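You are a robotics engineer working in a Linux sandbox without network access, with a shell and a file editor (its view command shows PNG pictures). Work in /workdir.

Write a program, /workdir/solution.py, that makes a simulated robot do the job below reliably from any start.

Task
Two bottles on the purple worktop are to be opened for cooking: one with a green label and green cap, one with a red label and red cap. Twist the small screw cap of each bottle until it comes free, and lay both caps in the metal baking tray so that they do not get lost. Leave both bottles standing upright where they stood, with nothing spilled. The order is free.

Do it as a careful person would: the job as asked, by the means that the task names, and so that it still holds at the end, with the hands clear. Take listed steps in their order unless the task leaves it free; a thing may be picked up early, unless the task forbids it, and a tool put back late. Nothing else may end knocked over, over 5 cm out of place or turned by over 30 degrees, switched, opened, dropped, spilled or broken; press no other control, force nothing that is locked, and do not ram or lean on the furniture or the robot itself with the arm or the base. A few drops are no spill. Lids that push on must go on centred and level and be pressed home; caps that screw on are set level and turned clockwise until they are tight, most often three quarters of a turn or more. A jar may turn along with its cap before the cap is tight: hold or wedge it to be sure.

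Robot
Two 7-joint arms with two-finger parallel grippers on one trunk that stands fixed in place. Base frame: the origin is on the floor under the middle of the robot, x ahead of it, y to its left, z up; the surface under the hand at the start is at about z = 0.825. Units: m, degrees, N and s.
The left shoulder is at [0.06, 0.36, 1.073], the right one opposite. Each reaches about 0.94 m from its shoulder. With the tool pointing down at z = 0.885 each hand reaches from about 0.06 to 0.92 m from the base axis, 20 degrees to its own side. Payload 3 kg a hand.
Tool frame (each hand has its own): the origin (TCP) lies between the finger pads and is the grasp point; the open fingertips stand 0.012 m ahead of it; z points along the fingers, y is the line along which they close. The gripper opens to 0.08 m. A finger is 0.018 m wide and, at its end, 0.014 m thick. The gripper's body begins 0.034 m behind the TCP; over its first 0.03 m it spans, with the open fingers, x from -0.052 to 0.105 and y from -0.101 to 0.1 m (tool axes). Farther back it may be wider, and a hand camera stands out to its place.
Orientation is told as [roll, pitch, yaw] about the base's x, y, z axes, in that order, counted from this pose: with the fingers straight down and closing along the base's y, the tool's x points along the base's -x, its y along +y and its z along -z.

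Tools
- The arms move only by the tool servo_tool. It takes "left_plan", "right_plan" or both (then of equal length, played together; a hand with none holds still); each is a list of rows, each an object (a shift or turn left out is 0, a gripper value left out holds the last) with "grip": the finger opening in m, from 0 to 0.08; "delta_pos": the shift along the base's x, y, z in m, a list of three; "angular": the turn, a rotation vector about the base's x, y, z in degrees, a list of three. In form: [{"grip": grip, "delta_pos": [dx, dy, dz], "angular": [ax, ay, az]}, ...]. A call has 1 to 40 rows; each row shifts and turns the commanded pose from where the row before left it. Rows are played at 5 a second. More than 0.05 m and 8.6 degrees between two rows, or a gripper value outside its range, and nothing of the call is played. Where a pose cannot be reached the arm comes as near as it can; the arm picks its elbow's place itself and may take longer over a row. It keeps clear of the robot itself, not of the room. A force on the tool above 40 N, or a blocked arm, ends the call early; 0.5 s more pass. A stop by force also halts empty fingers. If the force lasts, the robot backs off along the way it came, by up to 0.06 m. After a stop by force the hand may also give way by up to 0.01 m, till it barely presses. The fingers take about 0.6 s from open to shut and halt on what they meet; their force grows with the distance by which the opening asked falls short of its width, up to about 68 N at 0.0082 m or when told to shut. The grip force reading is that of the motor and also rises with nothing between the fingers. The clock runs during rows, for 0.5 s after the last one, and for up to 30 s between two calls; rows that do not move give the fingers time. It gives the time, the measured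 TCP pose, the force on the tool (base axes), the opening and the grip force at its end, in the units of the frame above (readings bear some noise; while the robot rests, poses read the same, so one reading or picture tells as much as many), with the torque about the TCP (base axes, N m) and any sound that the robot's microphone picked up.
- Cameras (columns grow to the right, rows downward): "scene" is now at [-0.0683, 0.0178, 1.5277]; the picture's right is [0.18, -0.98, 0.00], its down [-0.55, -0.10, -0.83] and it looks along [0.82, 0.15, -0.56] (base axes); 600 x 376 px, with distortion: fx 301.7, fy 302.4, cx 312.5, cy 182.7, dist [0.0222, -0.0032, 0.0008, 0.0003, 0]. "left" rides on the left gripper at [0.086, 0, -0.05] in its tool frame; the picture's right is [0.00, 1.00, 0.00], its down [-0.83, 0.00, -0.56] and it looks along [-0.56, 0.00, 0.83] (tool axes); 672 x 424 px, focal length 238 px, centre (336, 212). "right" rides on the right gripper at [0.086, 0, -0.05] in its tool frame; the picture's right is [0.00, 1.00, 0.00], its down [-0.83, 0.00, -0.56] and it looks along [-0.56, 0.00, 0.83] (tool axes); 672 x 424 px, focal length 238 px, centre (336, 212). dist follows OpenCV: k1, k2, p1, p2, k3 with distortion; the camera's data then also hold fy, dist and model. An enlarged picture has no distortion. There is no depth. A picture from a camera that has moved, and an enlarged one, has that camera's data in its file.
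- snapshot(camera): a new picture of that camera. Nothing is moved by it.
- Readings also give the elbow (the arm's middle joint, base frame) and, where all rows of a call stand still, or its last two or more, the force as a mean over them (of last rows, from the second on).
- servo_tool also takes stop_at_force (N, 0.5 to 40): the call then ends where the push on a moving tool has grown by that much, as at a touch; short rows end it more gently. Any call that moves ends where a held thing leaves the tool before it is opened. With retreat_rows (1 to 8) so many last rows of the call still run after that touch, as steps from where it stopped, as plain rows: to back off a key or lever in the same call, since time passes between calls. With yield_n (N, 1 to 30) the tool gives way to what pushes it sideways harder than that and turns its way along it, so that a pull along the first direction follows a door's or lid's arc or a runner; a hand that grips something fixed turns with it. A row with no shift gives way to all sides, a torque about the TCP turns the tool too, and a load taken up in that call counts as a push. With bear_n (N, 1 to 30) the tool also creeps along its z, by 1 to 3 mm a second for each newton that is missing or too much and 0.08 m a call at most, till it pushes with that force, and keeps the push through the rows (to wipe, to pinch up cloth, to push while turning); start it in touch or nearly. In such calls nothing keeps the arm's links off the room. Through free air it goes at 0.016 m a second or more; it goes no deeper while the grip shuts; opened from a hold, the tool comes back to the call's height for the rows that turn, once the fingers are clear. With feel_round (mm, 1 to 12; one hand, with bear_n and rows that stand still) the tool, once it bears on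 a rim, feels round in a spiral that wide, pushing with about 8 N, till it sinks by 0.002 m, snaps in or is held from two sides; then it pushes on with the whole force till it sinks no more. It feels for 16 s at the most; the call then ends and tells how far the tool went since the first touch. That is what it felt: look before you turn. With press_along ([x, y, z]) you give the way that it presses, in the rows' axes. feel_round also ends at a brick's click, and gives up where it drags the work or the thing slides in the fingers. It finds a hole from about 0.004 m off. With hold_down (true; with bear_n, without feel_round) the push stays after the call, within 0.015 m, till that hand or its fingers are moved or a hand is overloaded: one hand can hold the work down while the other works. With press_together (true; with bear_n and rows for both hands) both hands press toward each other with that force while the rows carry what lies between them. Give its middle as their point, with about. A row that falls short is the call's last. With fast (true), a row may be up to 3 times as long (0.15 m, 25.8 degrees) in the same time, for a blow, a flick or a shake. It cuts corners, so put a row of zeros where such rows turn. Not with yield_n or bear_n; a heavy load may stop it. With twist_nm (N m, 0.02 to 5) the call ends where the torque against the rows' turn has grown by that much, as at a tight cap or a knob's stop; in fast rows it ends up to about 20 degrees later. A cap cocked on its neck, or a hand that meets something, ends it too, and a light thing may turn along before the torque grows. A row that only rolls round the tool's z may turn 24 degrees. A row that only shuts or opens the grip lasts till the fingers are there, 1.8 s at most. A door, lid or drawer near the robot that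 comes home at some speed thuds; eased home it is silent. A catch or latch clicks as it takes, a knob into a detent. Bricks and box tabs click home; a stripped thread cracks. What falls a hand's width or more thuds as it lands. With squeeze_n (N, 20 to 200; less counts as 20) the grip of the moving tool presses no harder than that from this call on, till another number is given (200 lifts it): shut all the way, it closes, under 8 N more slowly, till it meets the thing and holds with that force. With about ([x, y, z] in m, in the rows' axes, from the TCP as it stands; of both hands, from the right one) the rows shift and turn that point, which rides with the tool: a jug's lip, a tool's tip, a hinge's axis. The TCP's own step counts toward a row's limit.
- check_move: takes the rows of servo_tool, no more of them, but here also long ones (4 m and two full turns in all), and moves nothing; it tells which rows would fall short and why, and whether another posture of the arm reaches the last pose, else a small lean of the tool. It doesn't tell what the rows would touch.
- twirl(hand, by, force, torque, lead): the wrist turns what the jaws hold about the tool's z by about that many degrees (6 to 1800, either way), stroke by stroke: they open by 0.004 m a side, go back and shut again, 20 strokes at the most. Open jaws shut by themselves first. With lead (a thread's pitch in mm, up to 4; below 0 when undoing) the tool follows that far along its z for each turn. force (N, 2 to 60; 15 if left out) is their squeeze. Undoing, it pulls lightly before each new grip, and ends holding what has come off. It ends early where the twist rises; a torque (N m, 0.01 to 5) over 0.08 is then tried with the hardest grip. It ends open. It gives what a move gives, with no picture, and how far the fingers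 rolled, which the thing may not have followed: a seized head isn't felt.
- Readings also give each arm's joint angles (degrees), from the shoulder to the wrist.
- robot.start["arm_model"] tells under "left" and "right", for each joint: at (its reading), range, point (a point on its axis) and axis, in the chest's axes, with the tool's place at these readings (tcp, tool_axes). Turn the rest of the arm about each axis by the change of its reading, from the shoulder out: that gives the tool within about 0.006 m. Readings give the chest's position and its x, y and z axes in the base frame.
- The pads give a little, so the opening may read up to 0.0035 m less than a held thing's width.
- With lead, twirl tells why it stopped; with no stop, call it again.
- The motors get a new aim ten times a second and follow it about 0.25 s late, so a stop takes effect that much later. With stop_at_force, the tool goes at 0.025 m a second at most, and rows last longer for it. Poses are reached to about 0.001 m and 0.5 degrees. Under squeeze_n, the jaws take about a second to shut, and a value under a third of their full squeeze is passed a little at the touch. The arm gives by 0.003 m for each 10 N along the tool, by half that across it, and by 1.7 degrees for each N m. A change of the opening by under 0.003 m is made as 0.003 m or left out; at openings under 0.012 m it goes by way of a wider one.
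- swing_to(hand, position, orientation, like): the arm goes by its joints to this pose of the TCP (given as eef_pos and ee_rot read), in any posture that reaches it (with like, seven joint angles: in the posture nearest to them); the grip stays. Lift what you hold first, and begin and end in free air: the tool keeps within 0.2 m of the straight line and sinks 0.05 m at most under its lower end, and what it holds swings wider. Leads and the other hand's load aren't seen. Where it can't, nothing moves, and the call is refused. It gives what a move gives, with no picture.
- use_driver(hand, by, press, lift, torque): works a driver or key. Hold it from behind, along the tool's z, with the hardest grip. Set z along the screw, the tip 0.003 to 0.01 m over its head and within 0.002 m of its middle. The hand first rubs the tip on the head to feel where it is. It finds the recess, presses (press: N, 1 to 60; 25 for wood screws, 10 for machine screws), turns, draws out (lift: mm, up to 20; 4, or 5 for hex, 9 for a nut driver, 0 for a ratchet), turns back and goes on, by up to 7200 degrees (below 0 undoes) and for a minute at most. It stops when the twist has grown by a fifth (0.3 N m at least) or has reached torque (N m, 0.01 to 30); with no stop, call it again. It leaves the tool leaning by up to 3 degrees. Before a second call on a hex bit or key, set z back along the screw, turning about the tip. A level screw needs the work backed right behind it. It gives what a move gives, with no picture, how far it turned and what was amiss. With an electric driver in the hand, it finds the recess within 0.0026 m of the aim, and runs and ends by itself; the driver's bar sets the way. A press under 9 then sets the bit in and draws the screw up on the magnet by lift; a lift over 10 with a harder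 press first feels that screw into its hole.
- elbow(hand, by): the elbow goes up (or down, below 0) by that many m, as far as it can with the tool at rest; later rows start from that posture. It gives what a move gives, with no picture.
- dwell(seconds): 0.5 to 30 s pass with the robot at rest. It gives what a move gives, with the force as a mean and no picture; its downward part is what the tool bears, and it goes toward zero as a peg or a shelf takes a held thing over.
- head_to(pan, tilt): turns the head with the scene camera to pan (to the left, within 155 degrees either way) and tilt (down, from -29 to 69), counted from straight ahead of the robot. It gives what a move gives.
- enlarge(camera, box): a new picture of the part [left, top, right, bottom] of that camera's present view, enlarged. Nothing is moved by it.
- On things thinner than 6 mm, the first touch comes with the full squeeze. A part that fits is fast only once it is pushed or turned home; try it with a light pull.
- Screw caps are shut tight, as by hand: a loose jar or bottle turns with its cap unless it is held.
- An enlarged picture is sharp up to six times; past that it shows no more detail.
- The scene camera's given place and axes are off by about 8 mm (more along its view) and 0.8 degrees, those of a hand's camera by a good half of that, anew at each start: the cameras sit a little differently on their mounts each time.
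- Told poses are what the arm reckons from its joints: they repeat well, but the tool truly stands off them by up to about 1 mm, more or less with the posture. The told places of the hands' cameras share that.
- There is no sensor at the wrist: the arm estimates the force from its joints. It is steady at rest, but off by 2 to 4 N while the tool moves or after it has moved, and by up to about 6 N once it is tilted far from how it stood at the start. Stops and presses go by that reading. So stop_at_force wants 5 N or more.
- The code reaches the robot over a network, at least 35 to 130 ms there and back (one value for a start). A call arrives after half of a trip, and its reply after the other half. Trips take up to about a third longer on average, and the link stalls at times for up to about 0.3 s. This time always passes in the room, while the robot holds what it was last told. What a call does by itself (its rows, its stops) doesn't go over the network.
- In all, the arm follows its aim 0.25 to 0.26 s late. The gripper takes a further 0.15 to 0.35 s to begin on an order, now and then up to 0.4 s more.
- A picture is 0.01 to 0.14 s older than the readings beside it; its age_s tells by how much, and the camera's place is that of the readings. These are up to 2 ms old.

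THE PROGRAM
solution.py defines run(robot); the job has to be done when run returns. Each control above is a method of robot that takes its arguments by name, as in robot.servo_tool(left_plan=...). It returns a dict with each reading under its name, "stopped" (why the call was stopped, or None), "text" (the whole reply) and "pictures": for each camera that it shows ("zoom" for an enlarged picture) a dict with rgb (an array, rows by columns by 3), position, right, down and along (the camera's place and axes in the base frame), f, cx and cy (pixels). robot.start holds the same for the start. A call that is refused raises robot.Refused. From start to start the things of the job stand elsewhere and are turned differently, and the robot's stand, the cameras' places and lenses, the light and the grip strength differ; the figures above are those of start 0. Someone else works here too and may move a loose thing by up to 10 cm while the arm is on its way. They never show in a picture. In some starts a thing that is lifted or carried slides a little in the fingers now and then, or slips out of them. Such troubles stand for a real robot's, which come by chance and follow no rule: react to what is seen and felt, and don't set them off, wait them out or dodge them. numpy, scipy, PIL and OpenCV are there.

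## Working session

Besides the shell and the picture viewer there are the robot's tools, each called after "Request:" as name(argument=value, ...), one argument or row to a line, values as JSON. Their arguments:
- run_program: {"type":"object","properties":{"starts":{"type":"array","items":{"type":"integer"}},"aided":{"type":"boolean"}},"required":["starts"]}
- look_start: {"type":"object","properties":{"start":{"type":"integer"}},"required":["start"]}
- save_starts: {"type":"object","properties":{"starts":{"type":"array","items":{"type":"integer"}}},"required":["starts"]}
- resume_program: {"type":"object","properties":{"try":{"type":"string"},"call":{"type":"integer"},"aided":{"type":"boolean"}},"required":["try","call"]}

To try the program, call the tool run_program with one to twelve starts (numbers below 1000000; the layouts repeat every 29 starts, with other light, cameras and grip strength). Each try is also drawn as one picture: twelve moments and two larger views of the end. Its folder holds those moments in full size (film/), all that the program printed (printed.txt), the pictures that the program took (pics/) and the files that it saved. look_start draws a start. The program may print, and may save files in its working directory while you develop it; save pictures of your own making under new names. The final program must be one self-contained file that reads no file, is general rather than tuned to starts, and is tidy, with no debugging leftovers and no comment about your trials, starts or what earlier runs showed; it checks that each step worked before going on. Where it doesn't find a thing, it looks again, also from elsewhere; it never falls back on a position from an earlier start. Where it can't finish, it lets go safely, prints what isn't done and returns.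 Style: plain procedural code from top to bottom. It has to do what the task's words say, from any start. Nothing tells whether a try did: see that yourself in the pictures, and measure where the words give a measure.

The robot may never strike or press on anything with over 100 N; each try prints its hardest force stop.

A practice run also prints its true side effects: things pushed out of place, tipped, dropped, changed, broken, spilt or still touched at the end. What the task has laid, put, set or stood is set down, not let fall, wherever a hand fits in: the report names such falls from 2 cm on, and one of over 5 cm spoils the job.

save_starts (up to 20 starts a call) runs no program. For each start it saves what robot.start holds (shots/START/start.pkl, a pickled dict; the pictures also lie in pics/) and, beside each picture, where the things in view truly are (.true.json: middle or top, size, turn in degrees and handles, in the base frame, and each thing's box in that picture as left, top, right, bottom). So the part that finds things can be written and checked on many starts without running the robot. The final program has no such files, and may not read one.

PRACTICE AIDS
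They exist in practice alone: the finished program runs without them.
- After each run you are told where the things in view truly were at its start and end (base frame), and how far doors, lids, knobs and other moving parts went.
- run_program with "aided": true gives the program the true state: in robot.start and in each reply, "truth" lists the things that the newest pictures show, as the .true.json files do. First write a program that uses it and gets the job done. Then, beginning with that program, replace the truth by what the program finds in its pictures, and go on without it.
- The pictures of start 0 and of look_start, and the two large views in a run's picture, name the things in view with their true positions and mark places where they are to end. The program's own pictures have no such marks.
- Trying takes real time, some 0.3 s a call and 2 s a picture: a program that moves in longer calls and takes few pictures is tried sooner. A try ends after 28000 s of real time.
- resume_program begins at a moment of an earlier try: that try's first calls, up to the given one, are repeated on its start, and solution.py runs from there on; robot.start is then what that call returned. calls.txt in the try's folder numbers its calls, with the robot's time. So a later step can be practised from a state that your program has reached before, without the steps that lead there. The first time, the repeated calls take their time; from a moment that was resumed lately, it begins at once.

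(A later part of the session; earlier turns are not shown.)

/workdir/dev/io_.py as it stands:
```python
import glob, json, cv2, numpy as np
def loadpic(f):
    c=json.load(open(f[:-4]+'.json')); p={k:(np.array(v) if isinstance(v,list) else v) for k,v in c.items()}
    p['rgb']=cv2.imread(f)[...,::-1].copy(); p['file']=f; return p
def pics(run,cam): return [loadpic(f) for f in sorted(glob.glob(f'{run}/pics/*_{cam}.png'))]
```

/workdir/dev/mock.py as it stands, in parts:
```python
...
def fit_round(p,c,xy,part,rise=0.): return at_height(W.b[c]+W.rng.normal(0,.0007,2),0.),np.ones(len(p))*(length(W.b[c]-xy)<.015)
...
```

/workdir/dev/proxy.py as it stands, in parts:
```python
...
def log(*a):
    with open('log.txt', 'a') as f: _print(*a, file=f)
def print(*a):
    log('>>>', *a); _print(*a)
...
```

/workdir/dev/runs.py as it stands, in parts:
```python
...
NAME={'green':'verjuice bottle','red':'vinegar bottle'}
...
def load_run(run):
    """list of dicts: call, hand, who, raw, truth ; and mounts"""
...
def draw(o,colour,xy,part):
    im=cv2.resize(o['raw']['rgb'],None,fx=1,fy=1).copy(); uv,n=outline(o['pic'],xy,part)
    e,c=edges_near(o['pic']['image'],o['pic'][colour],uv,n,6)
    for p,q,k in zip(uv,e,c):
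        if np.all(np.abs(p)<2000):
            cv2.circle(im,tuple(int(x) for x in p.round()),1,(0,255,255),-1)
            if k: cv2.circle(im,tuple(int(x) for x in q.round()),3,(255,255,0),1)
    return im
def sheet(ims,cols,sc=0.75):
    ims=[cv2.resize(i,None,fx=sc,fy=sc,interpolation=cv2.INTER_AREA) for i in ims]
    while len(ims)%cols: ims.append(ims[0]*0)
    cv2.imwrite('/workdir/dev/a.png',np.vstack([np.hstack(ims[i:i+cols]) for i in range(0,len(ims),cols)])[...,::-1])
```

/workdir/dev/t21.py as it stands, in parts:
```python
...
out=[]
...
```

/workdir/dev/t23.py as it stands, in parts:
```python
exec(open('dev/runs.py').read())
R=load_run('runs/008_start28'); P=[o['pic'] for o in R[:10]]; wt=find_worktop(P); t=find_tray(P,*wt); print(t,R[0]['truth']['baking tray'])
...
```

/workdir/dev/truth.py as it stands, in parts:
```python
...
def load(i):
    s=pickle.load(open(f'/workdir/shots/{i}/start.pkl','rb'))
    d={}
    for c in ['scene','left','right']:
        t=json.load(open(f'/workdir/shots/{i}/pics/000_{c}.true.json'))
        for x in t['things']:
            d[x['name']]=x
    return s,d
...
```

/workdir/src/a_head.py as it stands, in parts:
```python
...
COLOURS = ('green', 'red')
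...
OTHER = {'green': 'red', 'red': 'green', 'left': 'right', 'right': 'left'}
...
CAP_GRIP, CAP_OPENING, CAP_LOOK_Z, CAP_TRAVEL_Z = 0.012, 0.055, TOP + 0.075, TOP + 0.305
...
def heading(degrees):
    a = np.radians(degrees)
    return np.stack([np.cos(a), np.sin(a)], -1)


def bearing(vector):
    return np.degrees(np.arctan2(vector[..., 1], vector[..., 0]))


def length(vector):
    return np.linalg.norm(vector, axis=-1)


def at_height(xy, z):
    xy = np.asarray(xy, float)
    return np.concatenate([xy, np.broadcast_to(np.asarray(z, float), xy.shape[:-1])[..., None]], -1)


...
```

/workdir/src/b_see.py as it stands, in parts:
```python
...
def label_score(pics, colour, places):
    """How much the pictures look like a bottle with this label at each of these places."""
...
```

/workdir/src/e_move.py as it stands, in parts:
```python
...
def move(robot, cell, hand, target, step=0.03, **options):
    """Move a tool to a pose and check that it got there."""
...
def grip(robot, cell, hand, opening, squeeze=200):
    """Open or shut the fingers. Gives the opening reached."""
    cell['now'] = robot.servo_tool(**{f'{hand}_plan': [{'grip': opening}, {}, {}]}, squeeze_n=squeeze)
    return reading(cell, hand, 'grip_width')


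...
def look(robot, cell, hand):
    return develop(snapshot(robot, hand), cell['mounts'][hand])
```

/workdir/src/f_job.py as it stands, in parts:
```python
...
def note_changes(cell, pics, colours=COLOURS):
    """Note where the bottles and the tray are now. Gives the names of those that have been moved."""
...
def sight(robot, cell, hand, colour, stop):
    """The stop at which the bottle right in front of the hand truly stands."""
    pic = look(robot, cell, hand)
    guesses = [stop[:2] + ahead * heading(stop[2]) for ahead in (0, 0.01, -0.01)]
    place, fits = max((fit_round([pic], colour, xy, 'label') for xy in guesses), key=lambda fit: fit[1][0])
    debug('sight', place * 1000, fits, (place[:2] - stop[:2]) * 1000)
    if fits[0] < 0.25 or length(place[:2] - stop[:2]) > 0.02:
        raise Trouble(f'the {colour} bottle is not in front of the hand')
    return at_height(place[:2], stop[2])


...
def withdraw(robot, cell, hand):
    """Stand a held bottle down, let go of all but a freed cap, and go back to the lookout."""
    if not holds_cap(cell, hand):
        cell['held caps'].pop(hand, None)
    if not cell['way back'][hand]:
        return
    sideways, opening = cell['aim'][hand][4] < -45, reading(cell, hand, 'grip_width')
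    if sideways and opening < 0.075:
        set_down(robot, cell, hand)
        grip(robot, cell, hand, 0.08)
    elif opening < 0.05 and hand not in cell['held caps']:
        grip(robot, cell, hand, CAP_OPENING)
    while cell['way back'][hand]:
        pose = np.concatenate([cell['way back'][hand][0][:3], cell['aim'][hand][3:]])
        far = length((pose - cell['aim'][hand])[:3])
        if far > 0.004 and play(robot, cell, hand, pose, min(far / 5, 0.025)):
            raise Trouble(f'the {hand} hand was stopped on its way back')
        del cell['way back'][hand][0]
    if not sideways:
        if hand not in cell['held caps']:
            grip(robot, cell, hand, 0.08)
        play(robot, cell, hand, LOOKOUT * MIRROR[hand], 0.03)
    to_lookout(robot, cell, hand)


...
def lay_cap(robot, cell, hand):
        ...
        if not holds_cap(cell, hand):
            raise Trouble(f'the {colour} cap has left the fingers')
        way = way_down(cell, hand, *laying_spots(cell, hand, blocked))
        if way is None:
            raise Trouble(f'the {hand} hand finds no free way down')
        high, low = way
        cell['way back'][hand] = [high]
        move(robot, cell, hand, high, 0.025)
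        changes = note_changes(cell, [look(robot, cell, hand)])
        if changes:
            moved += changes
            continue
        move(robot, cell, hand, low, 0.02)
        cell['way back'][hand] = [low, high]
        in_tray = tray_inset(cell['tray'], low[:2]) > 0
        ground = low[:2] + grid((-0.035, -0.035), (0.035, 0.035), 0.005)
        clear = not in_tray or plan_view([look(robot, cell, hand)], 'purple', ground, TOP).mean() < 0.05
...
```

Request:
run_program(
  starts=[4,6,12,16,20,27,54,57,42,81,130,207],
  aided=true,
)

```text
start 4: the program ran to its end; ended at 337 s after 202 calls; force stops 0; side effects: none; picture: runs/009_start4/film.png
truly, at the start (base frame, m): verjuice bottle middle [0.718, 0.31, 0.949], turned 108.0 degrees; baking tray middle [0.684, -0.463, 0.837], turned -94.0 degrees; vinegar bottle middle [0.831, -0.055, 0.949], turned 80.0 degrees; lid middle [0.718, 0.31, 1.068], turned 108.0 degrees; lid middle [0.831, -0.055, 1.068], turned 80.0 degrees; heater adapter cord middle [0.838, -0.559, 1.296]
truly, at the end (base frame, m): verjuice bottle middle [0.718, 0.31, 0.949], turned 108.0 degrees; baking tray middle [0.684, -0.463, 0.837], turned -94.0 degrees; vinegar bottle middle [0.831, -0.056, 0.949], turned 81.0 degrees; heater adapter cord middle [0.838, -0.559, 1.296]
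truly, parts that move: cooker gas valve turns from 0 (shut) to 90 (open) degrees: 0 at the start, 0 to 0 on the way, 0 at the end; oven knob turns from 0 (shut) to 210 (open) degrees: 0 at the start, 0 to 0 on the way, 0 at the end; right corner cupboard door turns from 0 (shut) to 100 (open) degrees: 0 at the start, 0 to 0 on the way, 0 at the end
Both bottles are open and their caps lie in the tray.

start 6: the program ran to its end; ended at 417 s after 298 calls; force stops 0; side effects: none; picture: runs/009_start6/film.png
truly, at the start (base frame, m): verjuice bottle middle [0.624, 0.133, 0.949], turned 42.0 degrees; baking tray middle [0.71, -0.403, 0.837], turned -171.0 degrees; vinegar bottle middle [0.853, -0.107, 0.949], turned -58.0 degrees; lid middle [0.624, 0.133, 1.068], turned 42.0 degrees; lid middle [0.853, -0.107, 1.068], turned -58.0 degrees
truly, at the end (base frame, m): verjuice bottle middle [0.624, 0.133, 0.949], turned 37.0 degrees; baking tray middle [0.71, -0.403, 0.837], turned -171.0 degrees; vinegar bottle middle [0.853, -0.108, 0.949], turned -60.0 degrees; heater adapter cord middle [0.838, -0.509, 1.296]
truly, parts that move: right corner cupboard door turns from 0 (shut) to 100 (open) degrees: 0 at the start, 0 to 0 on the way, 0 at the end; cooker gas valve turns from 0 (shut) to 90 (open) degrees: 0 at the start, 0 to 0 on the way, 0 at the end
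Both bottles are open and their caps lie in the tray.

start 12: the program ran to its end; ended at 352 s after 214 calls; force stops 0; side effects: none; picture: runs/009_start12/film.png
truly, at the start (base frame, m): verjuice bottle middle [0.736, 0.362, 0.949], turned -72.0 degrees; baking tray middle [0.696, -0.459, 0.837], turned -104.0 degrees; vinegar bottle middle [0.814, 0.011, 0.949], turned -124.0 degrees; lid middle [0.736, 0.362, 1.068], turned -72.0 degrees; lid middle [0.814, 0.011, 1.068], turned -124.0 degrees
truly, at the end (base frame, m): verjuice bottle middle [0.736, 0.362, 0.949], turned -72.0 degrees; baking tray middle [0.696, -0.459, 0.837], turned -104.0 degrees; vinegar bottle middle [0.813, 0.011, 0.949], turned -125.0 degrees; heater adapter cord middle [0.838, -0.559, 1.296]
truly, parts that move: oven knob turns from 0 (shut) to 210 (open) degrees: 0 at the start, 0 to 0 on the way, 0 at the end; cooker gas valve turns from 0 (shut) to 90 (open) degrees: 0 at the start, 0 to 0 on the way, 0 at the end; right corner cupboard door turns from 0 (shut) to 100 (open) degrees: 0 at the start, 0 to 0 on the way, 0 at the end
Both bottles are open and their caps lie in the tray.

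start 16: the program ran to its end; ended at 384 s after 242 calls; force stops 0; side effects: none; picture: runs/009_start16/film.png
truly, at the start (base frame, m): verjuice bottle middle [0.674, 0.141, 0.949], turned 92.0 degrees; baking tray middle [0.726, -0.247, 0.837], turned 6.0 degrees; vinegar bottle middle [0.655, -0.046, 0.949], turned -169.0 degrees; lid middle [0.655, -0.046, 1.068], turned -169.0 degrees; lid middle [0.674, 0.141, 1.068], turned 92.0 degrees
truly, at the end (base frame, m): verjuice bottle middle [0.673, 0.14, 0.949], turned 92.0 degrees; baking tray middle [0.726, -0.247, 0.837], turned 6.0 degrees; vinegar bottle middle [0.655, -0.046, 0.949], turned -169.0 degrees; heater adapter cord middle [0.838, -0.559, 1.296]
truly, parts that move: cooker gas valve turns from 0 (shut) to 90 (open) degrees: 0 at the start, 0 to 0 on the way, 0 at the end
Both bottles are open and their caps lie in the tray.

start 20: the program ran to its end; ended at 424 s after 276 calls; force stops 0; side effects: none; picture: runs/009_start20/film.png
truly, at the start (base frame, m): verjuice bottle middle [0.73, 0.324, 0.949], turned -97.0 degrees; baking tray middle [0.771, -0.293, 0.837], turned 124.0 degrees; vinegar bottle middle [0.86, 0.095, 0.949], turned -1.0 degrees; lid middle [0.73, 0.324, 1.068], turned -97.0 degrees; lid middle [0.86, 0.095, 1.068], turned -1.0 degrees
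truly, at the end (base frame, m): verjuice bottle middle [0.73, 0.324, 0.949], turned -97.0 degrees; baking tray middle [0.771, -0.293, 0.837], turned 124.0 degrees; vinegar bottle middle [0.861, 0.094, 0.949], turned -1.0 degrees; heater adapter cord middle [0.838, -0.559, 1.296]
truly, parts that move: cooker gas valve turns from 0 (shut) to 90 (open) degrees: 0 at the start, 0 to 0 on the way, 0 at the end; oven knob turns from 0 (shut) to 210 (open) degrees: 0 at the start, 0 to 0 on the way, 0 at the end
Both bottles are open and their caps lie in the tray.

start 27: the program ran to its end; ended at 276 s after 176 calls; force stops 0; side effects: none; picture: runs/009_start27/film.png
truly, at the start (base frame, m): verjuice bottle middle [0.582, -0.157, 0.949], turned -18.0 degrees; baking tray middle [0.711, -0.422, 0.837], turned -12.0 degrees; vinegar bottle middle [0.82, -0.134, 0.949], turned 20.0 degrees; lid middle [0.582, -0.157, 1.068], turned -18.0 degrees; heater adapter cord middle [0.788, -0.559, 1.296]; lid middle [0.82, -0.134, 1.068], turned 20.0 degrees
truly, at the end (base frame, m): verjuice bottle middle [0.582, -0.156, 0.949], turned -17.0 degrees; baking tray middle [0.711, -0.423, 0.837], turned -12.0 degrees; vinegar bottle middle [0.819, -0.134, 0.949], turned 20.0 degrees; heater adapter cord middle [0.788, -0.559, 1.296]
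truly, parts that move: cooker gas valve turns from 0 (shut) to 90 (open) degrees: 0 at the start, 0 to 0 on the way, 0 at the end
Both bottles are open and their caps lie in the tray.

start 54: the program ran to its end; ended at 411 s after 267 calls; force stops 0; side effects: none; picture: runs/009_start54/film.png
truly, at the start (base frame, m): verjuice bottle middle [0.691, 0.093, 0.949], turned -174.0 degrees; baking tray middle [0.732, -0.364, 0.837], turned -110.0 degrees; vinegar bottle middle [0.865, 0.023, 0.949], turned 116.0 degrees; lid middle [0.691, 0.093, 1.068], turned -174.0 degrees; lid middle [0.865, 0.023, 1.068], turned 116.0 degrees
truly, at the end (base frame, m): verjuice bottle middle [0.687, 0.094, 0.949], turned -177.0 degrees; baking tray middle [0.736, -0.36, 0.837], turned -110.0 degrees; vinegar bottle middle [0.866, 0.023, 0.949], turned 118.0 degrees
truly, parts that move: cooker gas valve turns from 0 (shut) to 90 (open) degrees: 0 at the start, 0 to 0 on the way, 0 at the end; oven knob turns from 0 (shut) to 210 (open) degrees: 0 at the start, 0 to 0 on the way, 0 at the end; right corner cupboard door turns from 0 (shut) to 100 (open) degrees: 0 at the start, 0 to 0 on the way, 0 at the end
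Both bottles are open and their caps lie in the tray.

start 57: the program ran to its end; ended at 400 s after 262 calls; force stops 0; side effects: none; picture: runs/009_start57/film.png
truly, at the start (base frame, m): verjuice bottle middle [0.636, -0.12, 0.949], turned -50.0 degrees; baking tray middle [0.76, -0.53, 0.837], turned 45.0 degrees; vinegar bottle middle [0.709, -0.004, 0.949], turned -171.0 degrees; lid middle [0.636, -0.12, 1.068], turned -50.0 degrees; lid middle [0.709, -0.004, 1.068], turned -171.0 degrees
truly, at the end (base frame, m): verjuice bottle middle [0.638, -0.12, 0.949], turned -54.0 degrees; baking tray middle [0.76, -0.53, 0.837], turned 45.0 degrees; vinegar bottle middle [0.709, -0.004, 0.949], turned -171.0 degrees
Both bottles are open and their caps lie in the tray.

start 42: the program ran to its end; ended at 407 s after 274 calls; force stops 0; side effects: none; picture: runs/009_start42/film.png
truly, at the start (base frame, m): verjuice bottle middle [0.841, 0.046, 0.949], turned 167.0 degrees; baking tray middle [0.727, -0.41, 0.837], turned 108.0 degrees; vinegar bottle middle [0.681, 0.17, 0.949], turned -128.0 degrees; lid middle [0.681, 0.17, 1.068], turned -128.0 degrees; lid middle [0.841, 0.046, 1.068], turned 167.0 degrees
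truly, at the end (base frame, m): verjuice bottle middle [0.841, 0.046, 0.949], turned 167.0 degrees; baking tray middle [0.727, -0.41, 0.837], turned 108.0 degrees; vinegar bottle middle [0.681, 0.171, 0.949], turned -128.0 degrees; heater adapter cord middle [0.838, -0.559, 1.296]
truly, parts that move: cooker gas valve turns from 0 (shut) to 90 (open) degrees: 0 at the start, 0 to 0 on the way, 0 at the end
Both bottles are open and their caps lie in the tray.

start 81: the program ran to its end; ended at 382 s after 258 calls; force stops 0; side effects: none; picture: runs/009_start81/film.png
truly, at the start (base frame, m): verjuice bottle middle [0.741, 0.079, 0.949], turned 108.0 degrees; baking tray middle [0.68, -0.516, 0.837], turned -104.0 degrees; vinegar bottle middle [0.644, 0.125, 0.949], turned 83.0 degrees; lid middle [0.644, 0.125, 1.068], turned 83.0 degrees; lid middle [0.741, 0.079, 1.068], turned 108.0 degrees
truly, at the end (base frame, m): verjuice bottle middle [0.743, 0.077, 0.949], turned 108.0 degrees; baking tray middle [0.681, -0.515, 0.837], turned -104.0 degrees; vinegar bottle middle [0.643, 0.126, 0.949], turned 83.0 degrees; heater adapter cord middle [0.838, -0.559, 1.296]
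truly, parts that move: cooker gas valve turns from 0 (shut) to 90 (open) degrees: 0 at the start, 0 to 0 on the way, 0 at the end; right corner cupboard door turns from 0 (shut) to 100 (open) degrees: 0 at the start, 0 to 0 on the way, 0 at the end
Both bottles are open and their caps lie in the tray.

start 130: the program ran to its end; ended at 305 s after 196 calls; force stops 0; side effects: none; picture: runs/009_start130/film.png
truly, at the start (base frame, m): verjuice bottle middle [0.694, 0.1, 0.949], turned 140.0 degrees; baking tray middle [0.692, -0.49, 0.837], turned 56.0 degrees; vinegar bottle middle [0.677, -0.152, 0.949], turned 39.0 degrees; lid middle [0.694, 0.1, 1.068], turned 140.0 degrees; lid middle [0.677, -0.152, 1.068], turned 39.0 degrees; heater adapter cord middle [0.838, -0.559, 1.296]
truly, at the end (base frame, m): verjuice bottle middle [0.693, 0.1, 0.949], turned 136.0 degrees; baking tray middle [0.692, -0.49, 0.837], turned 56.0 degrees; vinegar bottle middle [0.676, -0.152, 0.949], turned 41.0 degrees; heater adapter cord middle [0.838, -0.559, 1.296]
truly, parts that move: cooker gas valve turns from 0 (shut) to 90 (open) degrees: 0 at the start, 0 to 0 on the way, 0 at the end; right corner cupboard door turns from 0 (shut) to 100 (open) degrees: 0 at the start, 0 to 0 on the way, 0 at the end
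Both bottles are open and their caps lie in the tray.

start 207: the program ran to its end; ended at 324 s after 202 calls; force stops 0; side effects: none; picture: runs/009_start207/film.png
truly, at the start (base frame, m): verjuice bottle middle [0.718, 0.31, 0.949], turned 108.0 degrees; baking tray middle [0.684, -0.463, 0.837], turned -94.0 degrees; vinegar bottle middle [0.831, -0.055, 0.949], turned 80.0 degrees; lid middle [0.718, 0.31, 1.068], turned 108.0 degrees; lid middle [0.831, -0.055, 1.068], turned 80.0 degrees
truly, at the end (base frame, m): verjuice bottle middle [0.719, 0.31, 0.949], turned 108.0 degrees; baking tray middle [0.684, -0.463, 0.837], turned -94.0 degrees; vinegar bottle middle [0.831, -0.055, 0.949], turned 82.0 degrees; heater adapter cord middle [0.838, -0.559, 1.296]
truly, parts that move: cooker gas valve turns from 0 (shut) to 90 (open) degrees: 0 at the start, 0 to 0 on the way, 0 at the end; oven knob turns from 0 (shut) to 210 (open) degrees: 0 at the start, 0 to 0 on the way, 0 at the end; right corner cupboard door turns from 0 (shut) to 100 (open) degrees: 0 at the start, 0 to 0 on the way, 0 at the end
Both bottles are open and their caps lie in the tray.
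```

```bash
cd /workdir; grep -n -B4 "TRUTH baking" runs/009_start54/log.txt | tail -24 | cut -c1-260; echo; grep -h "bottle_has_left" runs/009_*/log.txt | awk '$4>0.35{print $5/$4}' | sort -n | head -5; grep -h "tray_has_left" runs/009_*/log.txt | awk '{print $3}' | sort -rn | head -3; grep -c "carry>let_go>grip" runs/009_*/log.txt
```

```text
1-      TRUTH verjuice bottle [0.691, 0.093, 0.949] yaw -174.0 tilt 0
2:      TRUTH baking tray [0.732, -0.364, 0.837] yaw -110.0 tilt 0
--
435-      TRUTH lid [0.715, -0.385, 0.872] yaw 6.0 tilt 0
436-224 t=345.4 work>lay_cap>touch_down servo R [0.7159, -0.3846, 0.8413] [0.1, -0.1, 137.7] F [-0.2, -0.8, 1.9] M [0.06, 0.15, 0.25] w 0.0324 40.8 q [-21, 38, 21, 102, -19, 44, -128] STOP: stopped in row 29 (right hand): the force on the tool changed by as mu
437-      TRUTH lid [0.716, -0.385, 0.838] yaw 6.0 tilt 0
438-225 t=346.8 work>lay_cap>grip servo R [0.716, -0.3845, 0.8413] [0.1, -0.1, 137.7] F [0.0, -1.9, 1.0] M [0.15, 0.1, 0.22] w 0.0554 0.0 q [-21, 38, 21, 102, -19, 44, -128]
439:      TRUTH baking tray [0.736, -0.36, 0.837] yaw -110.0 tilt 0

0
0.156863
0.762887
0.814815
0.857143
0.003
0.001
0.001
runs/009_start12/log.txt:0
runs/009_start130/log.txt:1
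runs/009_start16/log.txt:1
runs/009_start20/log.txt:0
runs/009_start207/log.txt:0
runs/009_start27/log.txt:0
runs/009_start4/log.txt:0
runs/009_start42/log.txt:1
runs/009_start54/log.txt:0
runs/009_start57/log.txt:1
runs/009_start6/log.txt:1
runs/009_start81/log.txt:0
```

View /workdir/runs/009_start54/film.png

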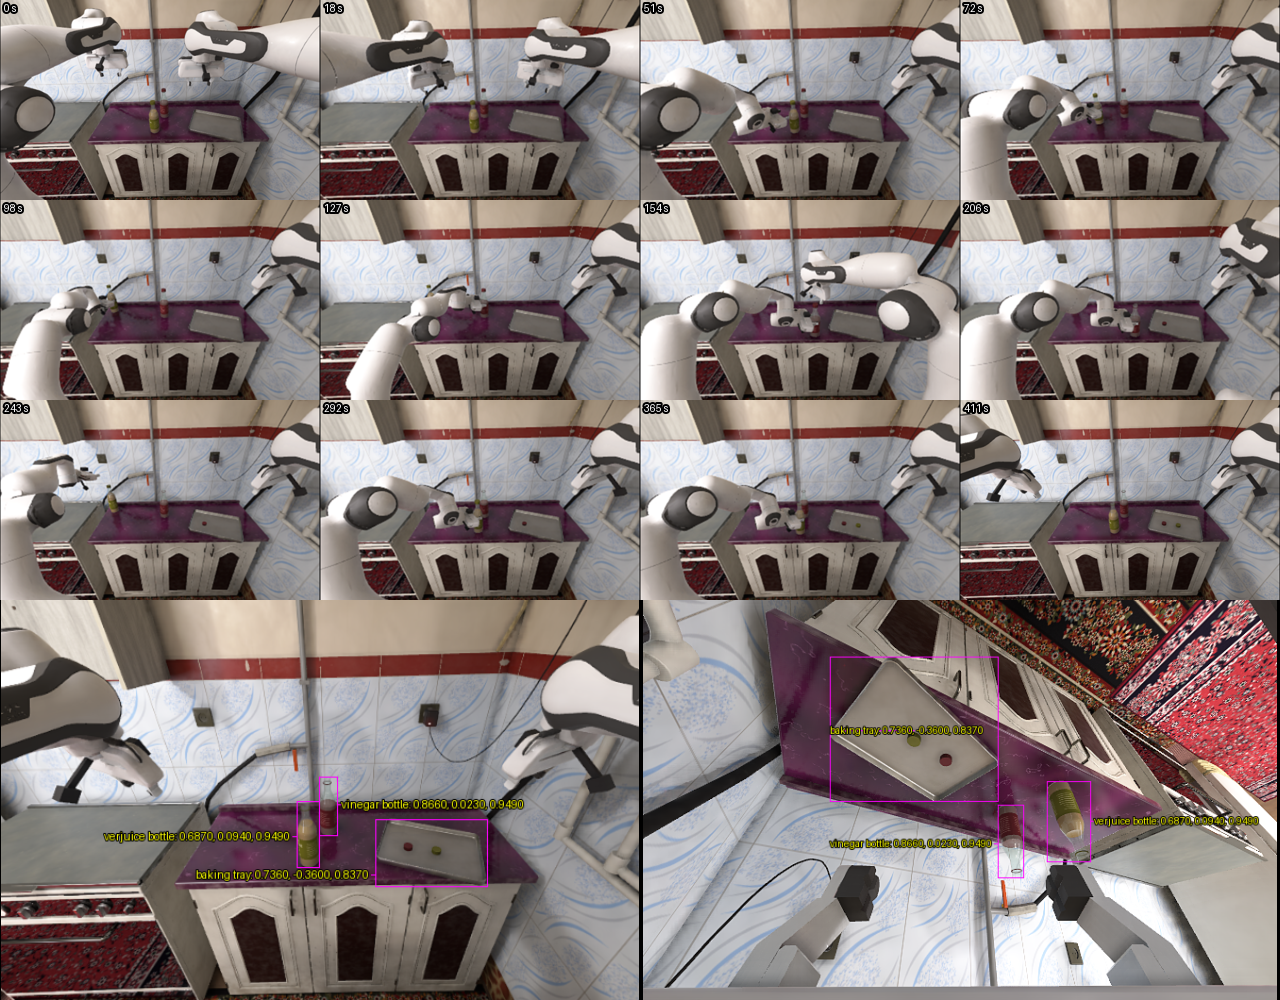

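```bash
cd /workdir && for f in runs/009_*/log.txt; do awk -v f=$f '/ pic /{last=$0} /bottle_has_left/ && $4>0.35 && $5/$4<0.6 {print f, last, $0; getline; print $0}' $f; done; for s in 130 16 42 57 6; do echo == $s; grep -B9 "carry>let_go>grip" runs/009_start$s/log.txt | grep -v "pic \|has_left" | cut -c1-170; done
```

```text
runs/009_start207/log.txt 155 pic right work>lay_cap    # bottle_has_left red 0.51 0.08
   # find_bottle red [ 645.506 -182.855   -0.004] 0.53 0.36
runs/009_start4/log.txt 155 pic right work>lay_cap    # bottle_has_left red 0.55 0.0
   # find_bottle red [ 627.778 -149.841    0.016] 0.53 0.29
== 130
125 t=180.1 work>carry>haul servo L [0.6688, -0.1594, 0.9713] [-0.1, -78.1, -57.8] F [3.6, -4.1, -2.2] M [-0.31, 0.05, -0.05] w 0.0678 0.0 q [29, 39, 12, 90, 142, 29, -15
      TRUTH vinegar bottle [0.671, -0.163, 0.949] yaw 40.0 tilt 0
      TRUTH lid [0.671, -0.163, 1.069] yaw 40.0 tilt 0
      TRUTH lid [0.723, -0.41, 0.837] yaw -4.0 tilt 0
126 t=182.3 work>carry>haul>set_down servo L [0.6692, -0.1592, 0.9709] [-0.8, -78.3, -57.2] F [2.1, -4.2, -2.3] M [-0.22, -0.19, -0.08] w 0.0634 68.0 q [29, 39, 12, 90, 1
   # label_edge 379
128 t=184.0 work>carry>let_go>grip servo L [0.6692, -0.1593, 0.9711] [0.5, -77.9, -58.5] F [2.0, -4.2, -2.3] M [-0.25, -0.09, -0.07] w 0.0801 0.1 q [29, 39, 12, 90, 142, 
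== 16
150 t=218.8 work>take_bottle>close_in>grip servo L [0.9023, 0.4289, 0.9566] [-0.5, -78.1, -55.1] F [1.4, -0.1, -0.4] M [-0.34, -0.13, -0.28] w 0.0643 64.0 q [-23, 62, 14,
   # label_edge 399
152 t=221.2 work>carry>haul servo L [0.9018, 0.4281, 0.9703] [0.0, -78.2, -55.6] F [-0.5, -2.2, -0.1] M [-0.23, -0.09, -0.3] w 0.0643 64.1 q [-23, 61, 14, 59, 77, 62, -11
   # label_edge 369
154 t=223.8 work>carry>haul>set_down servo L [0.9018, 0.4282, 0.9703] [0.0, -78.2, -55.6] F [0.3, -1.8, 0.5] M [-0.21, -0.16, -0.32] w 0.0643 63.4 q [-23, 61, 14, 59, 77,
   # label_edge 369
156 t=225.3 work>carry>let_go>grip servo L [0.9018, 0.4285, 0.9697] [0.0, -78.2, -55.6] F [-0.1, -1.0, -3.1] M [-0.32, -0.23, -0.23] w 0.08 0.0 q [-23, 61, 14, 59, 77, 62
== 42
45 t=57.5 work>take_bottle>close_in>grip servo R [0.8384, 0.0431, 0.956] [0.3, -77.9, 45.1] F [0.0, -3.9, 0.4] M [-0.07, -0.3, 0.25] w 0.0648 55.5 q [20, 56, 11, 64, 129,
   # label_edge 370
47 t=59.9 work>carry>haul servo R [0.8387, 0.0442, 0.9742] [0.0, -78.2, 45.6] F [1.3, -1.8, 4.9] M [-0.17, -0.06, 0.32] w 0.0648 56.1 q [20, 54, 12, 64, 128, 20, -143]
   # label_edge 336
49 t=62.5 work>carry>haul>set_down servo R [0.8389, 0.0445, 0.9742] [-0.1, -78.5, 45.7] F [0.6, -2.1, -1.8] M [0.1, -0.31, 0.34] w 0.0648 55.9 q [20, 54, 11, 64, 128, 21,
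   # label_edge 337
51 t=64.5 work>carry>let_go>grip servo R [0.8389, 0.0443, 0.9741] [0.2, -78.6, 45.4] F [0.3, -3.0, 1.7] M [-0.12, -0.07, 0.32] w 0.0798 0.1 q [20, 54, 11, 64, 128, 21, -1
== 57
144 t=214.8 work>take_bottle>close_in>grip servo R [0.6459, -0.2985, 0.9562] [0.3, -78.1, 48.0] F [-1.7, 3.1, -1.5] M [0.41, -0.6, -0.3] w 0.0632 64.9 q [-16, 15, 10, 133
   # label_edge 423
146 t=217.1 work>carry>haul servo R [0.6466, -0.299, 0.9722] [-1.3, -78.0, 49.5] F [1.6, -1.6, 1.6] M [0.21, -0.5, -0.17] w 0.0629 64.1 q [-16, 13, 10, 134, 113, 59, -150
   # label_edge 388
148 t=219.2 work>carry>haul>set_down servo R [0.6466, -0.2993, 0.9722] [-1.0, -78.1, 49.2] F [1.0, -0.2, -4.9] M [0.17, -0.52, -0.24] w 0.0629 64.3 q [-16, 13, 10, 134, 1
   # label_edge 389
150 t=221.1 work>carry>let_go>grip servo R [0.6467, -0.2993, 0.9722] [-0.9, -78.1, 49.1] F [0.0, 0.7, -2.0] M [0.06, -0.48, -0.47] w 0.0798 0.2 q [-16, 13, 10, 134, 113, 
== 6
   # label_edge 412
87 t=136.6 work>carry>haul servo L [0.62, 0.1203, 0.9723] [-0.5, -78.2, -69.4] F [-0.3, -0.2, 1.8] M [-0.08, 0.11, -0.01] w 0.066 0.2 q [-1, 17, 12, 128, 107, 61, -147] S
      TRUTH verjuice bottle [0.621, 0.117, 0.949] yaw 37.0 tilt 0
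88 t=138.5 work>carry>haul>set_down servo L [0.6201, 0.1202, 0.9722] [-0.7, -78.3, -69.2] F [-0.9, 0.1, 3.7] M [-0.04, 0.19, 0.06] w 0.0629 54.3 q [-1, 17, 12, 128, 107, 
   # label_edge 383
90 t=140.1 work>carry>let_go>grip servo L [0.6188, 0.1205, 0.9722] [-0.7, -78.3, -69.2] F [-0.7, 0.0, 2.6] M [-0.07, 0.08, 0.03] w 0.0799 0.0 q [-1, 17, 12, 128, 107, 61,
```

```bash
cd /workdir && grep -h "lay_cap>touch_down.*STOP" runs/009_*/log.txt | sed -E 's/.*servo R (\[[^]]*\]) (\[[^]]*\]).* w ([0-9.]+) ([0-9.]+).*/\1 \3 \4/' | paste -sd' ' | fold -w 200; grep -h "# cap " runs/009_*/log.txt | cut -c1-100 | paste - - | head -12;  grep -h "# sight" runs/009_*/log.txt | sed -E 's/.*\] \[([0-9. ]+)\] \[.*/\1/' | sort -n | head -8 | paste -sd' '; grep -h "find_cap" runs/009_*/log.txt | awk '{print $NF}' | sort -n | paste -sd' ' | fold -w 200;  grep -h "cap_is_on" runs/009_*/log.txt | awk '{printf "%.2f\n",$4}' | sort -n | paste -sd' '
```

```text
[0.6914, -0.3902, 0.8412] 0.0327 37.2 [0.6651, -0.4903, 0.8409] 0.0324 37.6 [0.72, -0.4098, 0.8422] 0.0325 39.9 [0.6702, -0.5103, 0.8421] 0.0325 40.7 [0.6452, -0.2345, 0.842] 0.0326 35.8 [0.7459, -0.2
101, 0.8423] 0.0323 37.6 [0.6952, -0.2399, 0.8413] 0.0324 41.4 [0.7949, -0.2646, 0.8413] 0.0324 41.2 [0.6704, -0.385, 0.841] 0.0324 35.9 [0.696, -0.4848, 0.8409] 0.0329 35.3 [0.6451, -0.3895, 0.8412] 
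0.0326 39.5 [0.746, -0.3904, 0.8413] 0.0326 39.7 [0.6702, -0.3848, 0.8414] 0.0323 40.6 [0.6953, -0.4845, 0.8413] 0.033 41.3 [0.6702, -0.3348, 0.8416] 0.0324 43.6 [0.7454, -0.4096, 0.8419] 0.0324 41.7 
[0.7404, -0.2852, 0.8414] 0.0328 41.8 [0.7159, -0.3846, 0.8413] 0.0324 40.8 [0.7651, -0.51, 0.8425] 0.0325 38.1 [0.8155, -0.4345, 0.8423] 0.0325 35.8 [0.6455, -0.3852, 0.8418] 0.0324 40.8 [0.7452, -0.
4106, 0.841] 0.0326 41.9 [0.67, -0.4347, 0.8415] 0.0329 36.8 [0.6454, -0.5347, 0.8413] 0.0327 37.4
   # cap [600.275  58.808  -2.412] [1.    0.929] [ 0.275 -1.192]	   # cap [660.4   -62.426  -2.763] [0.964 0.804] [ 0.4   -2.426]
   # cap [604.92   31.9    -1.798] [1.    0.839] [-0.08 -3.1 ]	   # cap [ 662.108 -178.631   -2.138] [0.714 0.982] [-2.892 -3.631]
   # cap [654.564 -47.212  -2.041] [0.982 1.   ] [ 0.246 -1.793]	   # cap [604.592  64.168  -2.01 ] [1. 1.] [-0.408 -0.832]
   # cap [605.854  57.987  -1.468] [1. 1.] [ 0.854 -2.013]	   # cap [635.258 -29.477  -1.639] [0.946 1.   ] [ 1.141 -2.708]
   # cap [604.642  33.232  -1.493] [1. 1.] [-0.358 -1.768]	   # cap [694.769 -86.441  -2.428] [1. 1.] [-0.231 -1.441]
   # cap [ 582.608 -156.032   -1.066] [1. 1.] [0.381 0.138]	   # cap [675.407 -59.555  -0.359] [0.964 0.982] [0.407 0.445]
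   # cap [604.542  36.598  -0.699] [1. 1.] [-0.458  1.598]	   # cap [695.428 -83.711  -0.651] [1. 1.] [0.428 1.289]
   # cap [ 664.091 -144.907   -1.717] [0.982 1.   ] [ 0.016 -0.684]	   # cap [605.434  34.626  -2.462] [1. 1.] [ 0.434 -0.374]
   # cap [650.631 -52.636  -2.385] [1. 1.] [0.631 2.364]	   # cap [650.235   5.739  -1.758] [0.964 1.   ] [0.235 0.739]
   # cap [ 648.854 -295.643   -1.941] [0.982 1.   ] [-0.766  1.515]	   # cap [648.602   5.602  -1.79 ] [1. 1.] [-1.398  0.602]
   # cap [605.218  52.66   -5.507] [1. 1.] [ 0.218 -2.34 ]	   # cap [ 603.102 -217.817   -5.959] [0.929 1.   ] [-0.606 -0.82 ]
   # cap [ 605.219 -174.261   -1.779] [0.964 1.   ] [ 0.572 -0.721]	   # cap [605.439  63.782  -1.387] [1.    0.964] [ 0.439 -1.218]
0.289 0.311 0.348 0.356 0.381 0.385 0.438 0.457
0.12 0.12 0.12 0.12 0.14 0.14 0.15 0.16 0.17 0.17 0.17 0.17 0.17 0.18 0.18 0.19 0.19 0.2 0.21 0.21 0.22 0.23 0.25 0.29 0.56 0.59 0.66 0.71 0.71 0.73 0.73 0.73 0.73 0.74 0.74 0.75 0.75 0.76 0.76 0.77 0
.78 0.78 0.78 0.79 0.8 0.8 0.8 0.81 0.81 0.81 0.81 0.81 0.81 0.81 0.82 0.83 0.83 0.83 0.83 0.83 0.84 0.84 0.84 0.85 0.85 0.85 0.85 0.85 0.86 0.86 0.86 0.86
0.00 0.00 0.00 0.00 0.00 0.00 0.00 0.00 0.00 0.00 0.00 0.00 0.00 0.00 0.00 0.00 0.00 0.00 0.00 0.00 0.00 0.00 0.00 0.00 0.72 0.74 0.80 0.83 0.86 0.86 0.86 0.88 0.91 0.91 0.92 0.92 0.94 0.96 0.97 0.99 1.00 1.00 1.00 1.00 1.00 1.00 1.00 1.00
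```

```bash
cd /workdir && for f in runs/00[89]_*/log.txt; do awk -v f=$f '/ pic /{last=$1" "$3" "$4} /# sight/{split($0,a,/[][]/); if (a[4]+0<0.5) print f, last, $0}' $f; done | cut -c1-170; grep "STOP" runs/009_start{130,6}/log.txt | grep "haul servo" | sed 's/.*STOP/STOP/'
```

```text
runs/008_start2/log.txt 43 right work>take_bottle>close_in>sight    # sight [770.134 153.223   0.062] [0.429] [0.161 0.236]
runs/008_start2/log.txt 160 right work>sight    # sight [771.036 153.36    0.215] [0.446] [0.902 0.137]
runs/009_start20/log.txt 130 right work>take_bottle>close_in>sight    # sight [861.273  93.324  -0.223] [0.289] [-0.048 -0.024]
runs/009_start20/log.txt 151 right work>sight    # sight [636.347 -29.552  -0.208] [0.356] [1.347 0.448]
runs/009_start20/log.txt 232 right work>take_bottle>close_in>sight    # sight [635.934 -28.91   -0.053] [0.348] [ 0.148 -0.265]
runs/009_start20/log.txt 253 right work>sight    # sight [862.168  92.835  -0.08 ] [0.311] [ 0.895 -0.489]
runs/009_start6/log.txt 130 right work>take_bottle>close_in>sight    # sight [ 855.633 -105.64    -1.601] [0.438] [0.052 0.339]
runs/009_start6/log.txt 173 right work>sight    # sight [ 606.72  -215.13    -0.103] [0.381] [-1.171 -1.086]
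runs/009_start6/log.txt 254 right work>take_bottle>close_in>sight    # sight [ 606.11  -215.97    -2.267] [0.457] [0.057 0.022]
runs/009_start6/log.txt 275 right work>sight    # sight [ 856.078 -105.479   -0.326] [0.385] [0.445 0.161]
STOP: stopped in row 4 (left hand): the force on the tool changed by as much as was asked; the commanded pose now lies on the row's line, as far along as the tool got
STOP: stopped in row 6 (left hand): the force on the tool changed by as much as was asked; the commanded pose now lies on the row's line, as far along as the tool got
STOP: stopped in row 8 (right hand): the force on the tool changed by as much as was asked; the commanded pose now lies on the row's line, as far along as the tool got
STOP: stopped in row 10 (right hand): the force on the tool changed by as much as was asked; the commanded pose now lies on the row's line, as far along as the tool got
STOP: stopped in row 4 (right hand): the force on the tool changed by as much as was asked; the commanded pose now lies on the row's line, as far along as the tool got
STOP: stopped in row 14 (right hand): the force on the tool changed by as much as was asked; the commanded pose now lies on the row's line, as far along as the tool got
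STOP: stopped in row 13 (right hand): the force on the tool changed by as much as was asked; the commanded pose now lies on the row's line, as far along as the tool got
```

```bash
cd /workdir && cat > dev/t24.py <<'EOF'
exec(open('dev/runs.py').read())
ims=[]
for run,call,c,xy in (('009_start20',130,'red',(.8613,.0933)),('009_start20',151,'red',(.6363,-.0296)),('009_start6',173,'red',(.6067,-.2151)),('008_start2',43,'green',(.770,.153))):
    R=load_run('runs/'+run); o=next(o for o in R if o['call']==call)
    for cc in COLOURS:
        if length(o['truth'][NAME[cc]][:2]-xy)<.02: c=cc
    ims.append(draw(o,c,at_height(xy,0),'label')); ims.append(np.repeat((o['pic'][c]*255).astype(np.uint8)[...,None],3,2))
sheet(ims,2,0.8)
EOF
python3 dev/t24.py; sed -n '/^12[3-6] /p' runs/009_start130/log.txt | cut -c1-420
```

```text
123 pic left work>carry>haul
124 pic right work>carry>haul>watch
125 t=180.1 work>carry>haul servo L [0.6688, -0.1594, 0.9713] [-0.1, -78.1, -57.8] F [3.6, -4.1, -2.2] M [-0.31, 0.05, -0.05] w 0.0678 0.0 q [29, 39, 12, 90, 142, 29, -158] STOP: stopped in row 4 (left hand): the force on the tool changed by as much as was asked; the commanded pose now lies on the row's line, as far along as the tool got
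126 t=182.3 work>carry>haul>set_down servo L [0.6692, -0.1592, 0.9709] [-0.8, -78.3, -57.2] F [2.1, -4.2, -2.3] M [-0.22, -0.19, -0.08] w 0.0634 68.0 q [29, 39, 12, 90, 142, 29, -158] STOP: stopped in row 8 (left hand): the force on the tool changed by as much as was asked; the commanded pose now lies on the row's line, as far along as the tool got
```

View /workdir/dev/a.png

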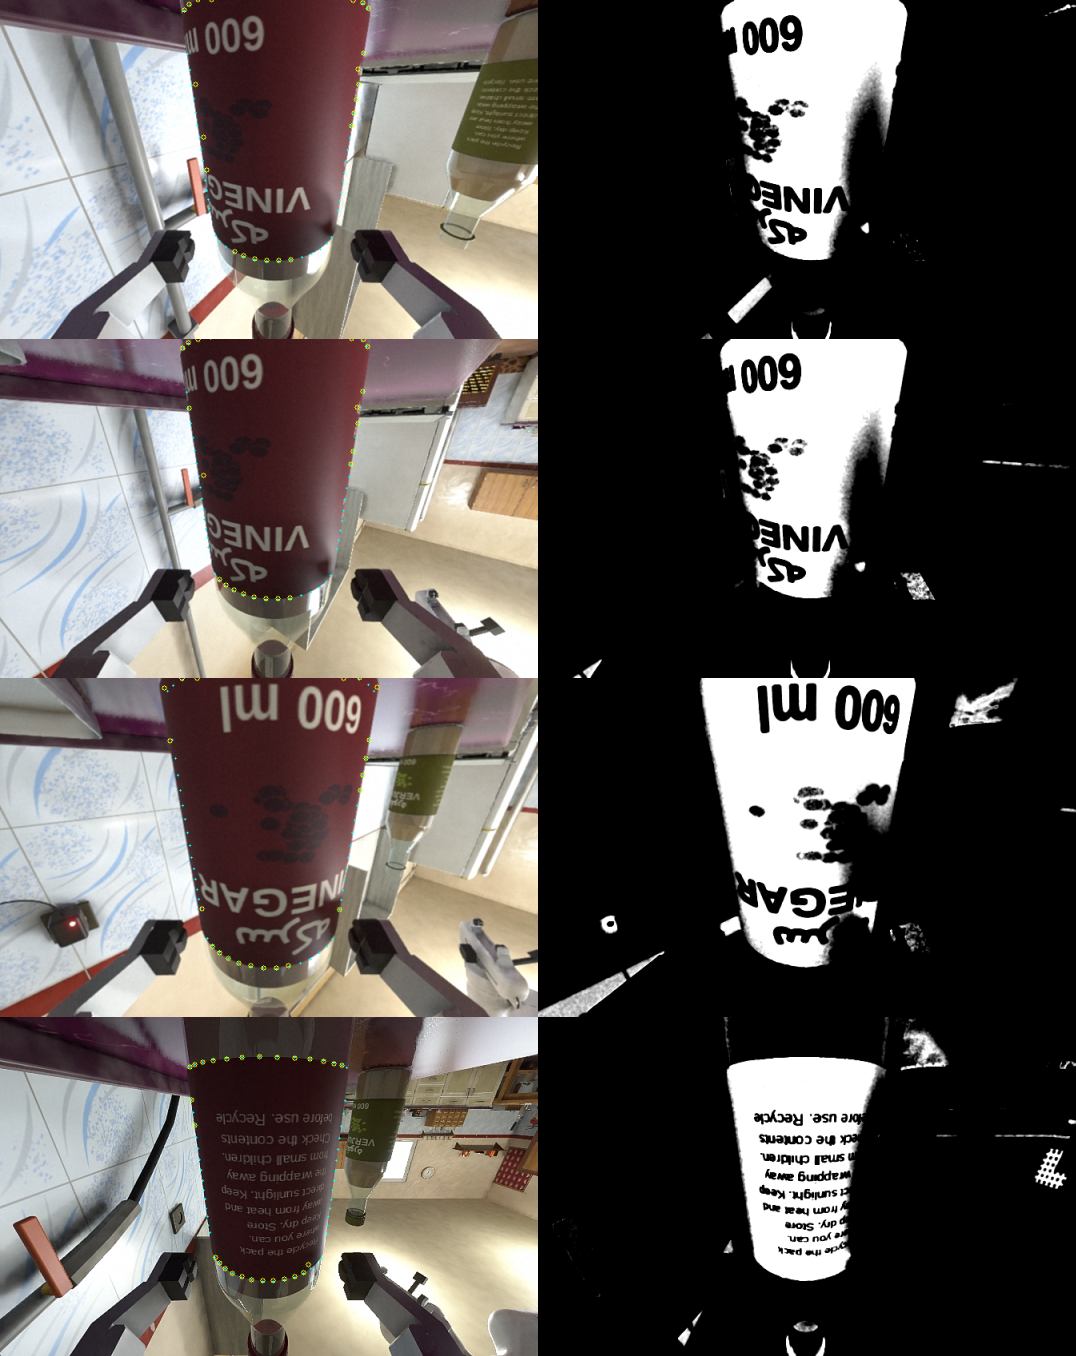

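```bash
cd /workdir && cat > dev/t25.py <<'EOF'
exec(open('dev/runs.py').read())
rng=np.random.default_rng(1); out=[]
for run in sys.argv[2:]:
    R=load_run(run)
    L=open(run+'/log.txt').read().split('\n')
    est={int(L[i-1].split()[0]):np.array(l.split('[')[1].split(']')[0].split(),float)/1000 for i,l in enumerate(L) if l.startswith('   # sight') and ' pic ' in L[i-1]}
    for o in R:
        if o['call'] not in est: continue
        pic=o['pic']; xy=est[o['call']][:2]
        c=min(COLOURS,key=lambda c:length(o['truth'][NAME[c]][:2]-xy)); ahead=heading(bearing(xy-pic['place'][:2]))
        for d in (.003,.008,.015,.03):
            g=xy+d*heading(rng.uniform(0,360))
            place,fits=max((fit_round([pic],c,g+a*ahead,'label') for a in (0,.01,-.01)),key=lambda f:f[1][0])
            out.append((run,o['call'],c,d,length(place[:2]-xy),fits[0],label_score([pic],c,place[None,:2])[0],length(place[:2]-g),length(xy-pic['place'][:2]),length(xy-o['truth'][NAME[c]][:2])))
pickle.dump(out,open(sys.argv[1],'wb'))
EOF
export OMP_NUM_THREADS=1; python3 dev/t25.py dev/w1.pkl runs/009_start{20,6,4,12,16,27} runs/008_start{2,7,1} & python3 dev/t25.py dev/w2.pkl runs/009_start{54,57,42,81,130,207} runs/008_start{5,9,10}; wait
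cat > dev/t26.py <<'EOF'
import pickle,numpy as np
np.set_printoptions(precision=3,suppress=True,linewidth=200)
O=pickle.load(open('dev/w1.pkl','rb'))+pickle.load(open('dev/w2.pkl','rb'))
A=np.array([o[3:] for o in O]); print(len(A),'est vs truth',np.percentile(A[:,6],[50,90,100]))
for d in np.unique(A[:,0]):
    a=A[A[:,0]==d]; good=a[:,1]<.003
    print(d,'good',good.mean().round(2),'fit',np.percentile(a[good,2],[0,5,50]) if good.any() else '','score',np.percentile(a[good,3],[0,5,50]) if good.any() else '')
    if (~good).any(): print('    bad err',np.percentile(a[~good,1],[0,50,100]),'fit',np.percentile(a[~good,2],[5,50,90,100]),'score',np.percentile(a[~good,3],[5,50,90,100]))
for f,s in ((.25,0),(.15,.3),(.15,.4),(.2,.4),(.15,.5)):
    acc=(A[:,2]>=f)&(A[:,3]>=s)&(A[:,4]<.02)
    print(f,s,'rejected good',np.sum(~acc&(A[:,1]<.003)&(A[:,0]<.01)),'accepted >5mm',np.sum(acc&(A[:,1]>.005)),'>10mm',np.sum(acc&(A[:,1]>.01)))
for o in O:
    if o[3]<.01 and o[4]>.003: print(o[:3],np.array(o[3:]))
EOF
python3 dev/t26.py | head -50
```

```text
884 est vs truth [0.001 0.003 0.005]
0.003 good 1.0 fit [0.304 0.536 0.882] score [0.38  0.529 0.795]
0.008 good 1.0 fit [0.289 0.518 0.881] score [0.375 0.53  0.796]
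0.015 good 0.98 fit [0.283 0.536 0.89 ] score [0.379 0.533 0.798]
    bad err [0.011 0.017 0.019] fit [0.118 0.214 0.4   0.464] score [0.287 0.379 0.509 0.512]
0.03 good 0.77 fit [0.07  0.535 0.893] score [0.553 0.611 0.808]
    bad err [0.003 0.018 4.182] fit [0.066 0.268 0.381 0.661] score [0.    0.293 0.838 0.956]
0.25 0 rejected good 0 accepted >5mm 8 >10mm 8
0.15 0.3 rejected good 0 accepted >5mm 5 >10mm 5
0.15 0.4 rejected good 4 accepted >5mm 4 >10mm 4
0.2 0.4 rejected good 4 accepted >5mm 4 >10mm 4
0.15 0.5 rejected good 18 accepted >5mm 4 >10mm 4
```

```bash
cd /workdir && python3 - <<'EOF'
p='src/f_job.py'; s=open(p).read()
def rep(a,b):
    global s
    assert s.count(a)==1,a
    s=s.replace(a,b)
rep("""    if fits[0] < 0.25 or length(place[:2] - stop[:2]) > 0.02:
""","""    if fits[0] < 0.15 or label_score([pic], colour, place[None, :2])[0] < 0.25 or length(place[:2] - stop[:2]) > 0.02:
""")
rep("changes = note_changes(cell, [look(robot, cell, hand)])","changes = note_changes(cell, [look(robot, cell, hand)], [OTHER[colour]])")
rep("""    grip(robot, cell, hand, CAP_OPENING)
    del cell['held caps'][hand]
""","""    move(robot, cell, hand, cell['aim'][hand] + [0, 0, 0.0015, 0, 0, 0])  # or the opening fingers drag the tray
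    grip(robot, cell, hand, CAP_OPENING)
    del cell['held caps'][hand]
""")
open(p,'w').write(s)
EOF
sed -n '/^def way_down/,/^def laying_spots/p' src/d_plan.py | head -3; ls dev | head -80; grep -n "0.052\|HAND_BALLS" -r notes* dev/*.md 2>/dev/null | head
```

```text
def way_down(cell, hand, spots, spot_cost):
    """The best way to bring the fingers down on one of these spots: a high pose and a low one; or None."""
    arm, turns = cell['arms'][hand], np.arange(-60, 181, 20)
a.png
bad1.pkl
bad2.pkl
base.py
cal.pkl
cal.py
f0.png
f1.png
io_.py
kin.py
m0.png
m1.png
m2.png
m_006_start22.pkl
m_007_start0.pkl
m_007_start1.pkl
m_007_start10.pkl
m_007_start11.pkl
m_007_start14.pkl
m_007_start17.pkl
m_007_start18.pkl
m_007_start19.pkl
m_007_start23.pkl
m_007_start24.pkl
m_007_start26.pkl
m_007_start7.pkl
m_008_start1.pkl
m_008_start10.pkl
m_008_start13.pkl
m_008_start18.pkl
m_008_start2.pkl
m_008_start21.pkl
m_008_start23.pkl
m_008_start25.pkl
m_008_start28.pkl
m_008_start5.pkl
m_008_start7.pkl
m_008_start9.pkl
m_009_start12.pkl
m_009_start130.pkl
m_009_start16.pkl
m_009_start20.pkl
m_009_start207.pkl
m_009_start27.pkl
m_009_start4.pkl
m_009_start42.pkl
m_009_start54.pkl
m_009_start57.pkl
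m_009_start6.pkl
m_009_start81.pkl
mock.py
mont.py
mounts.pkl
o1.txt
o2.txt
proxy.py
runs.py
seg.sh
t1.py
t10.py
t11.py
t12.py
t13.py
t14.py
t15.py
t16.py
t17.py
t18.py
t19.py
t2.py
t20.py
t21.py
t22.py
t23.py
t24.py
t25.py
t26.py
t3.py
t4.py
t5.py
```

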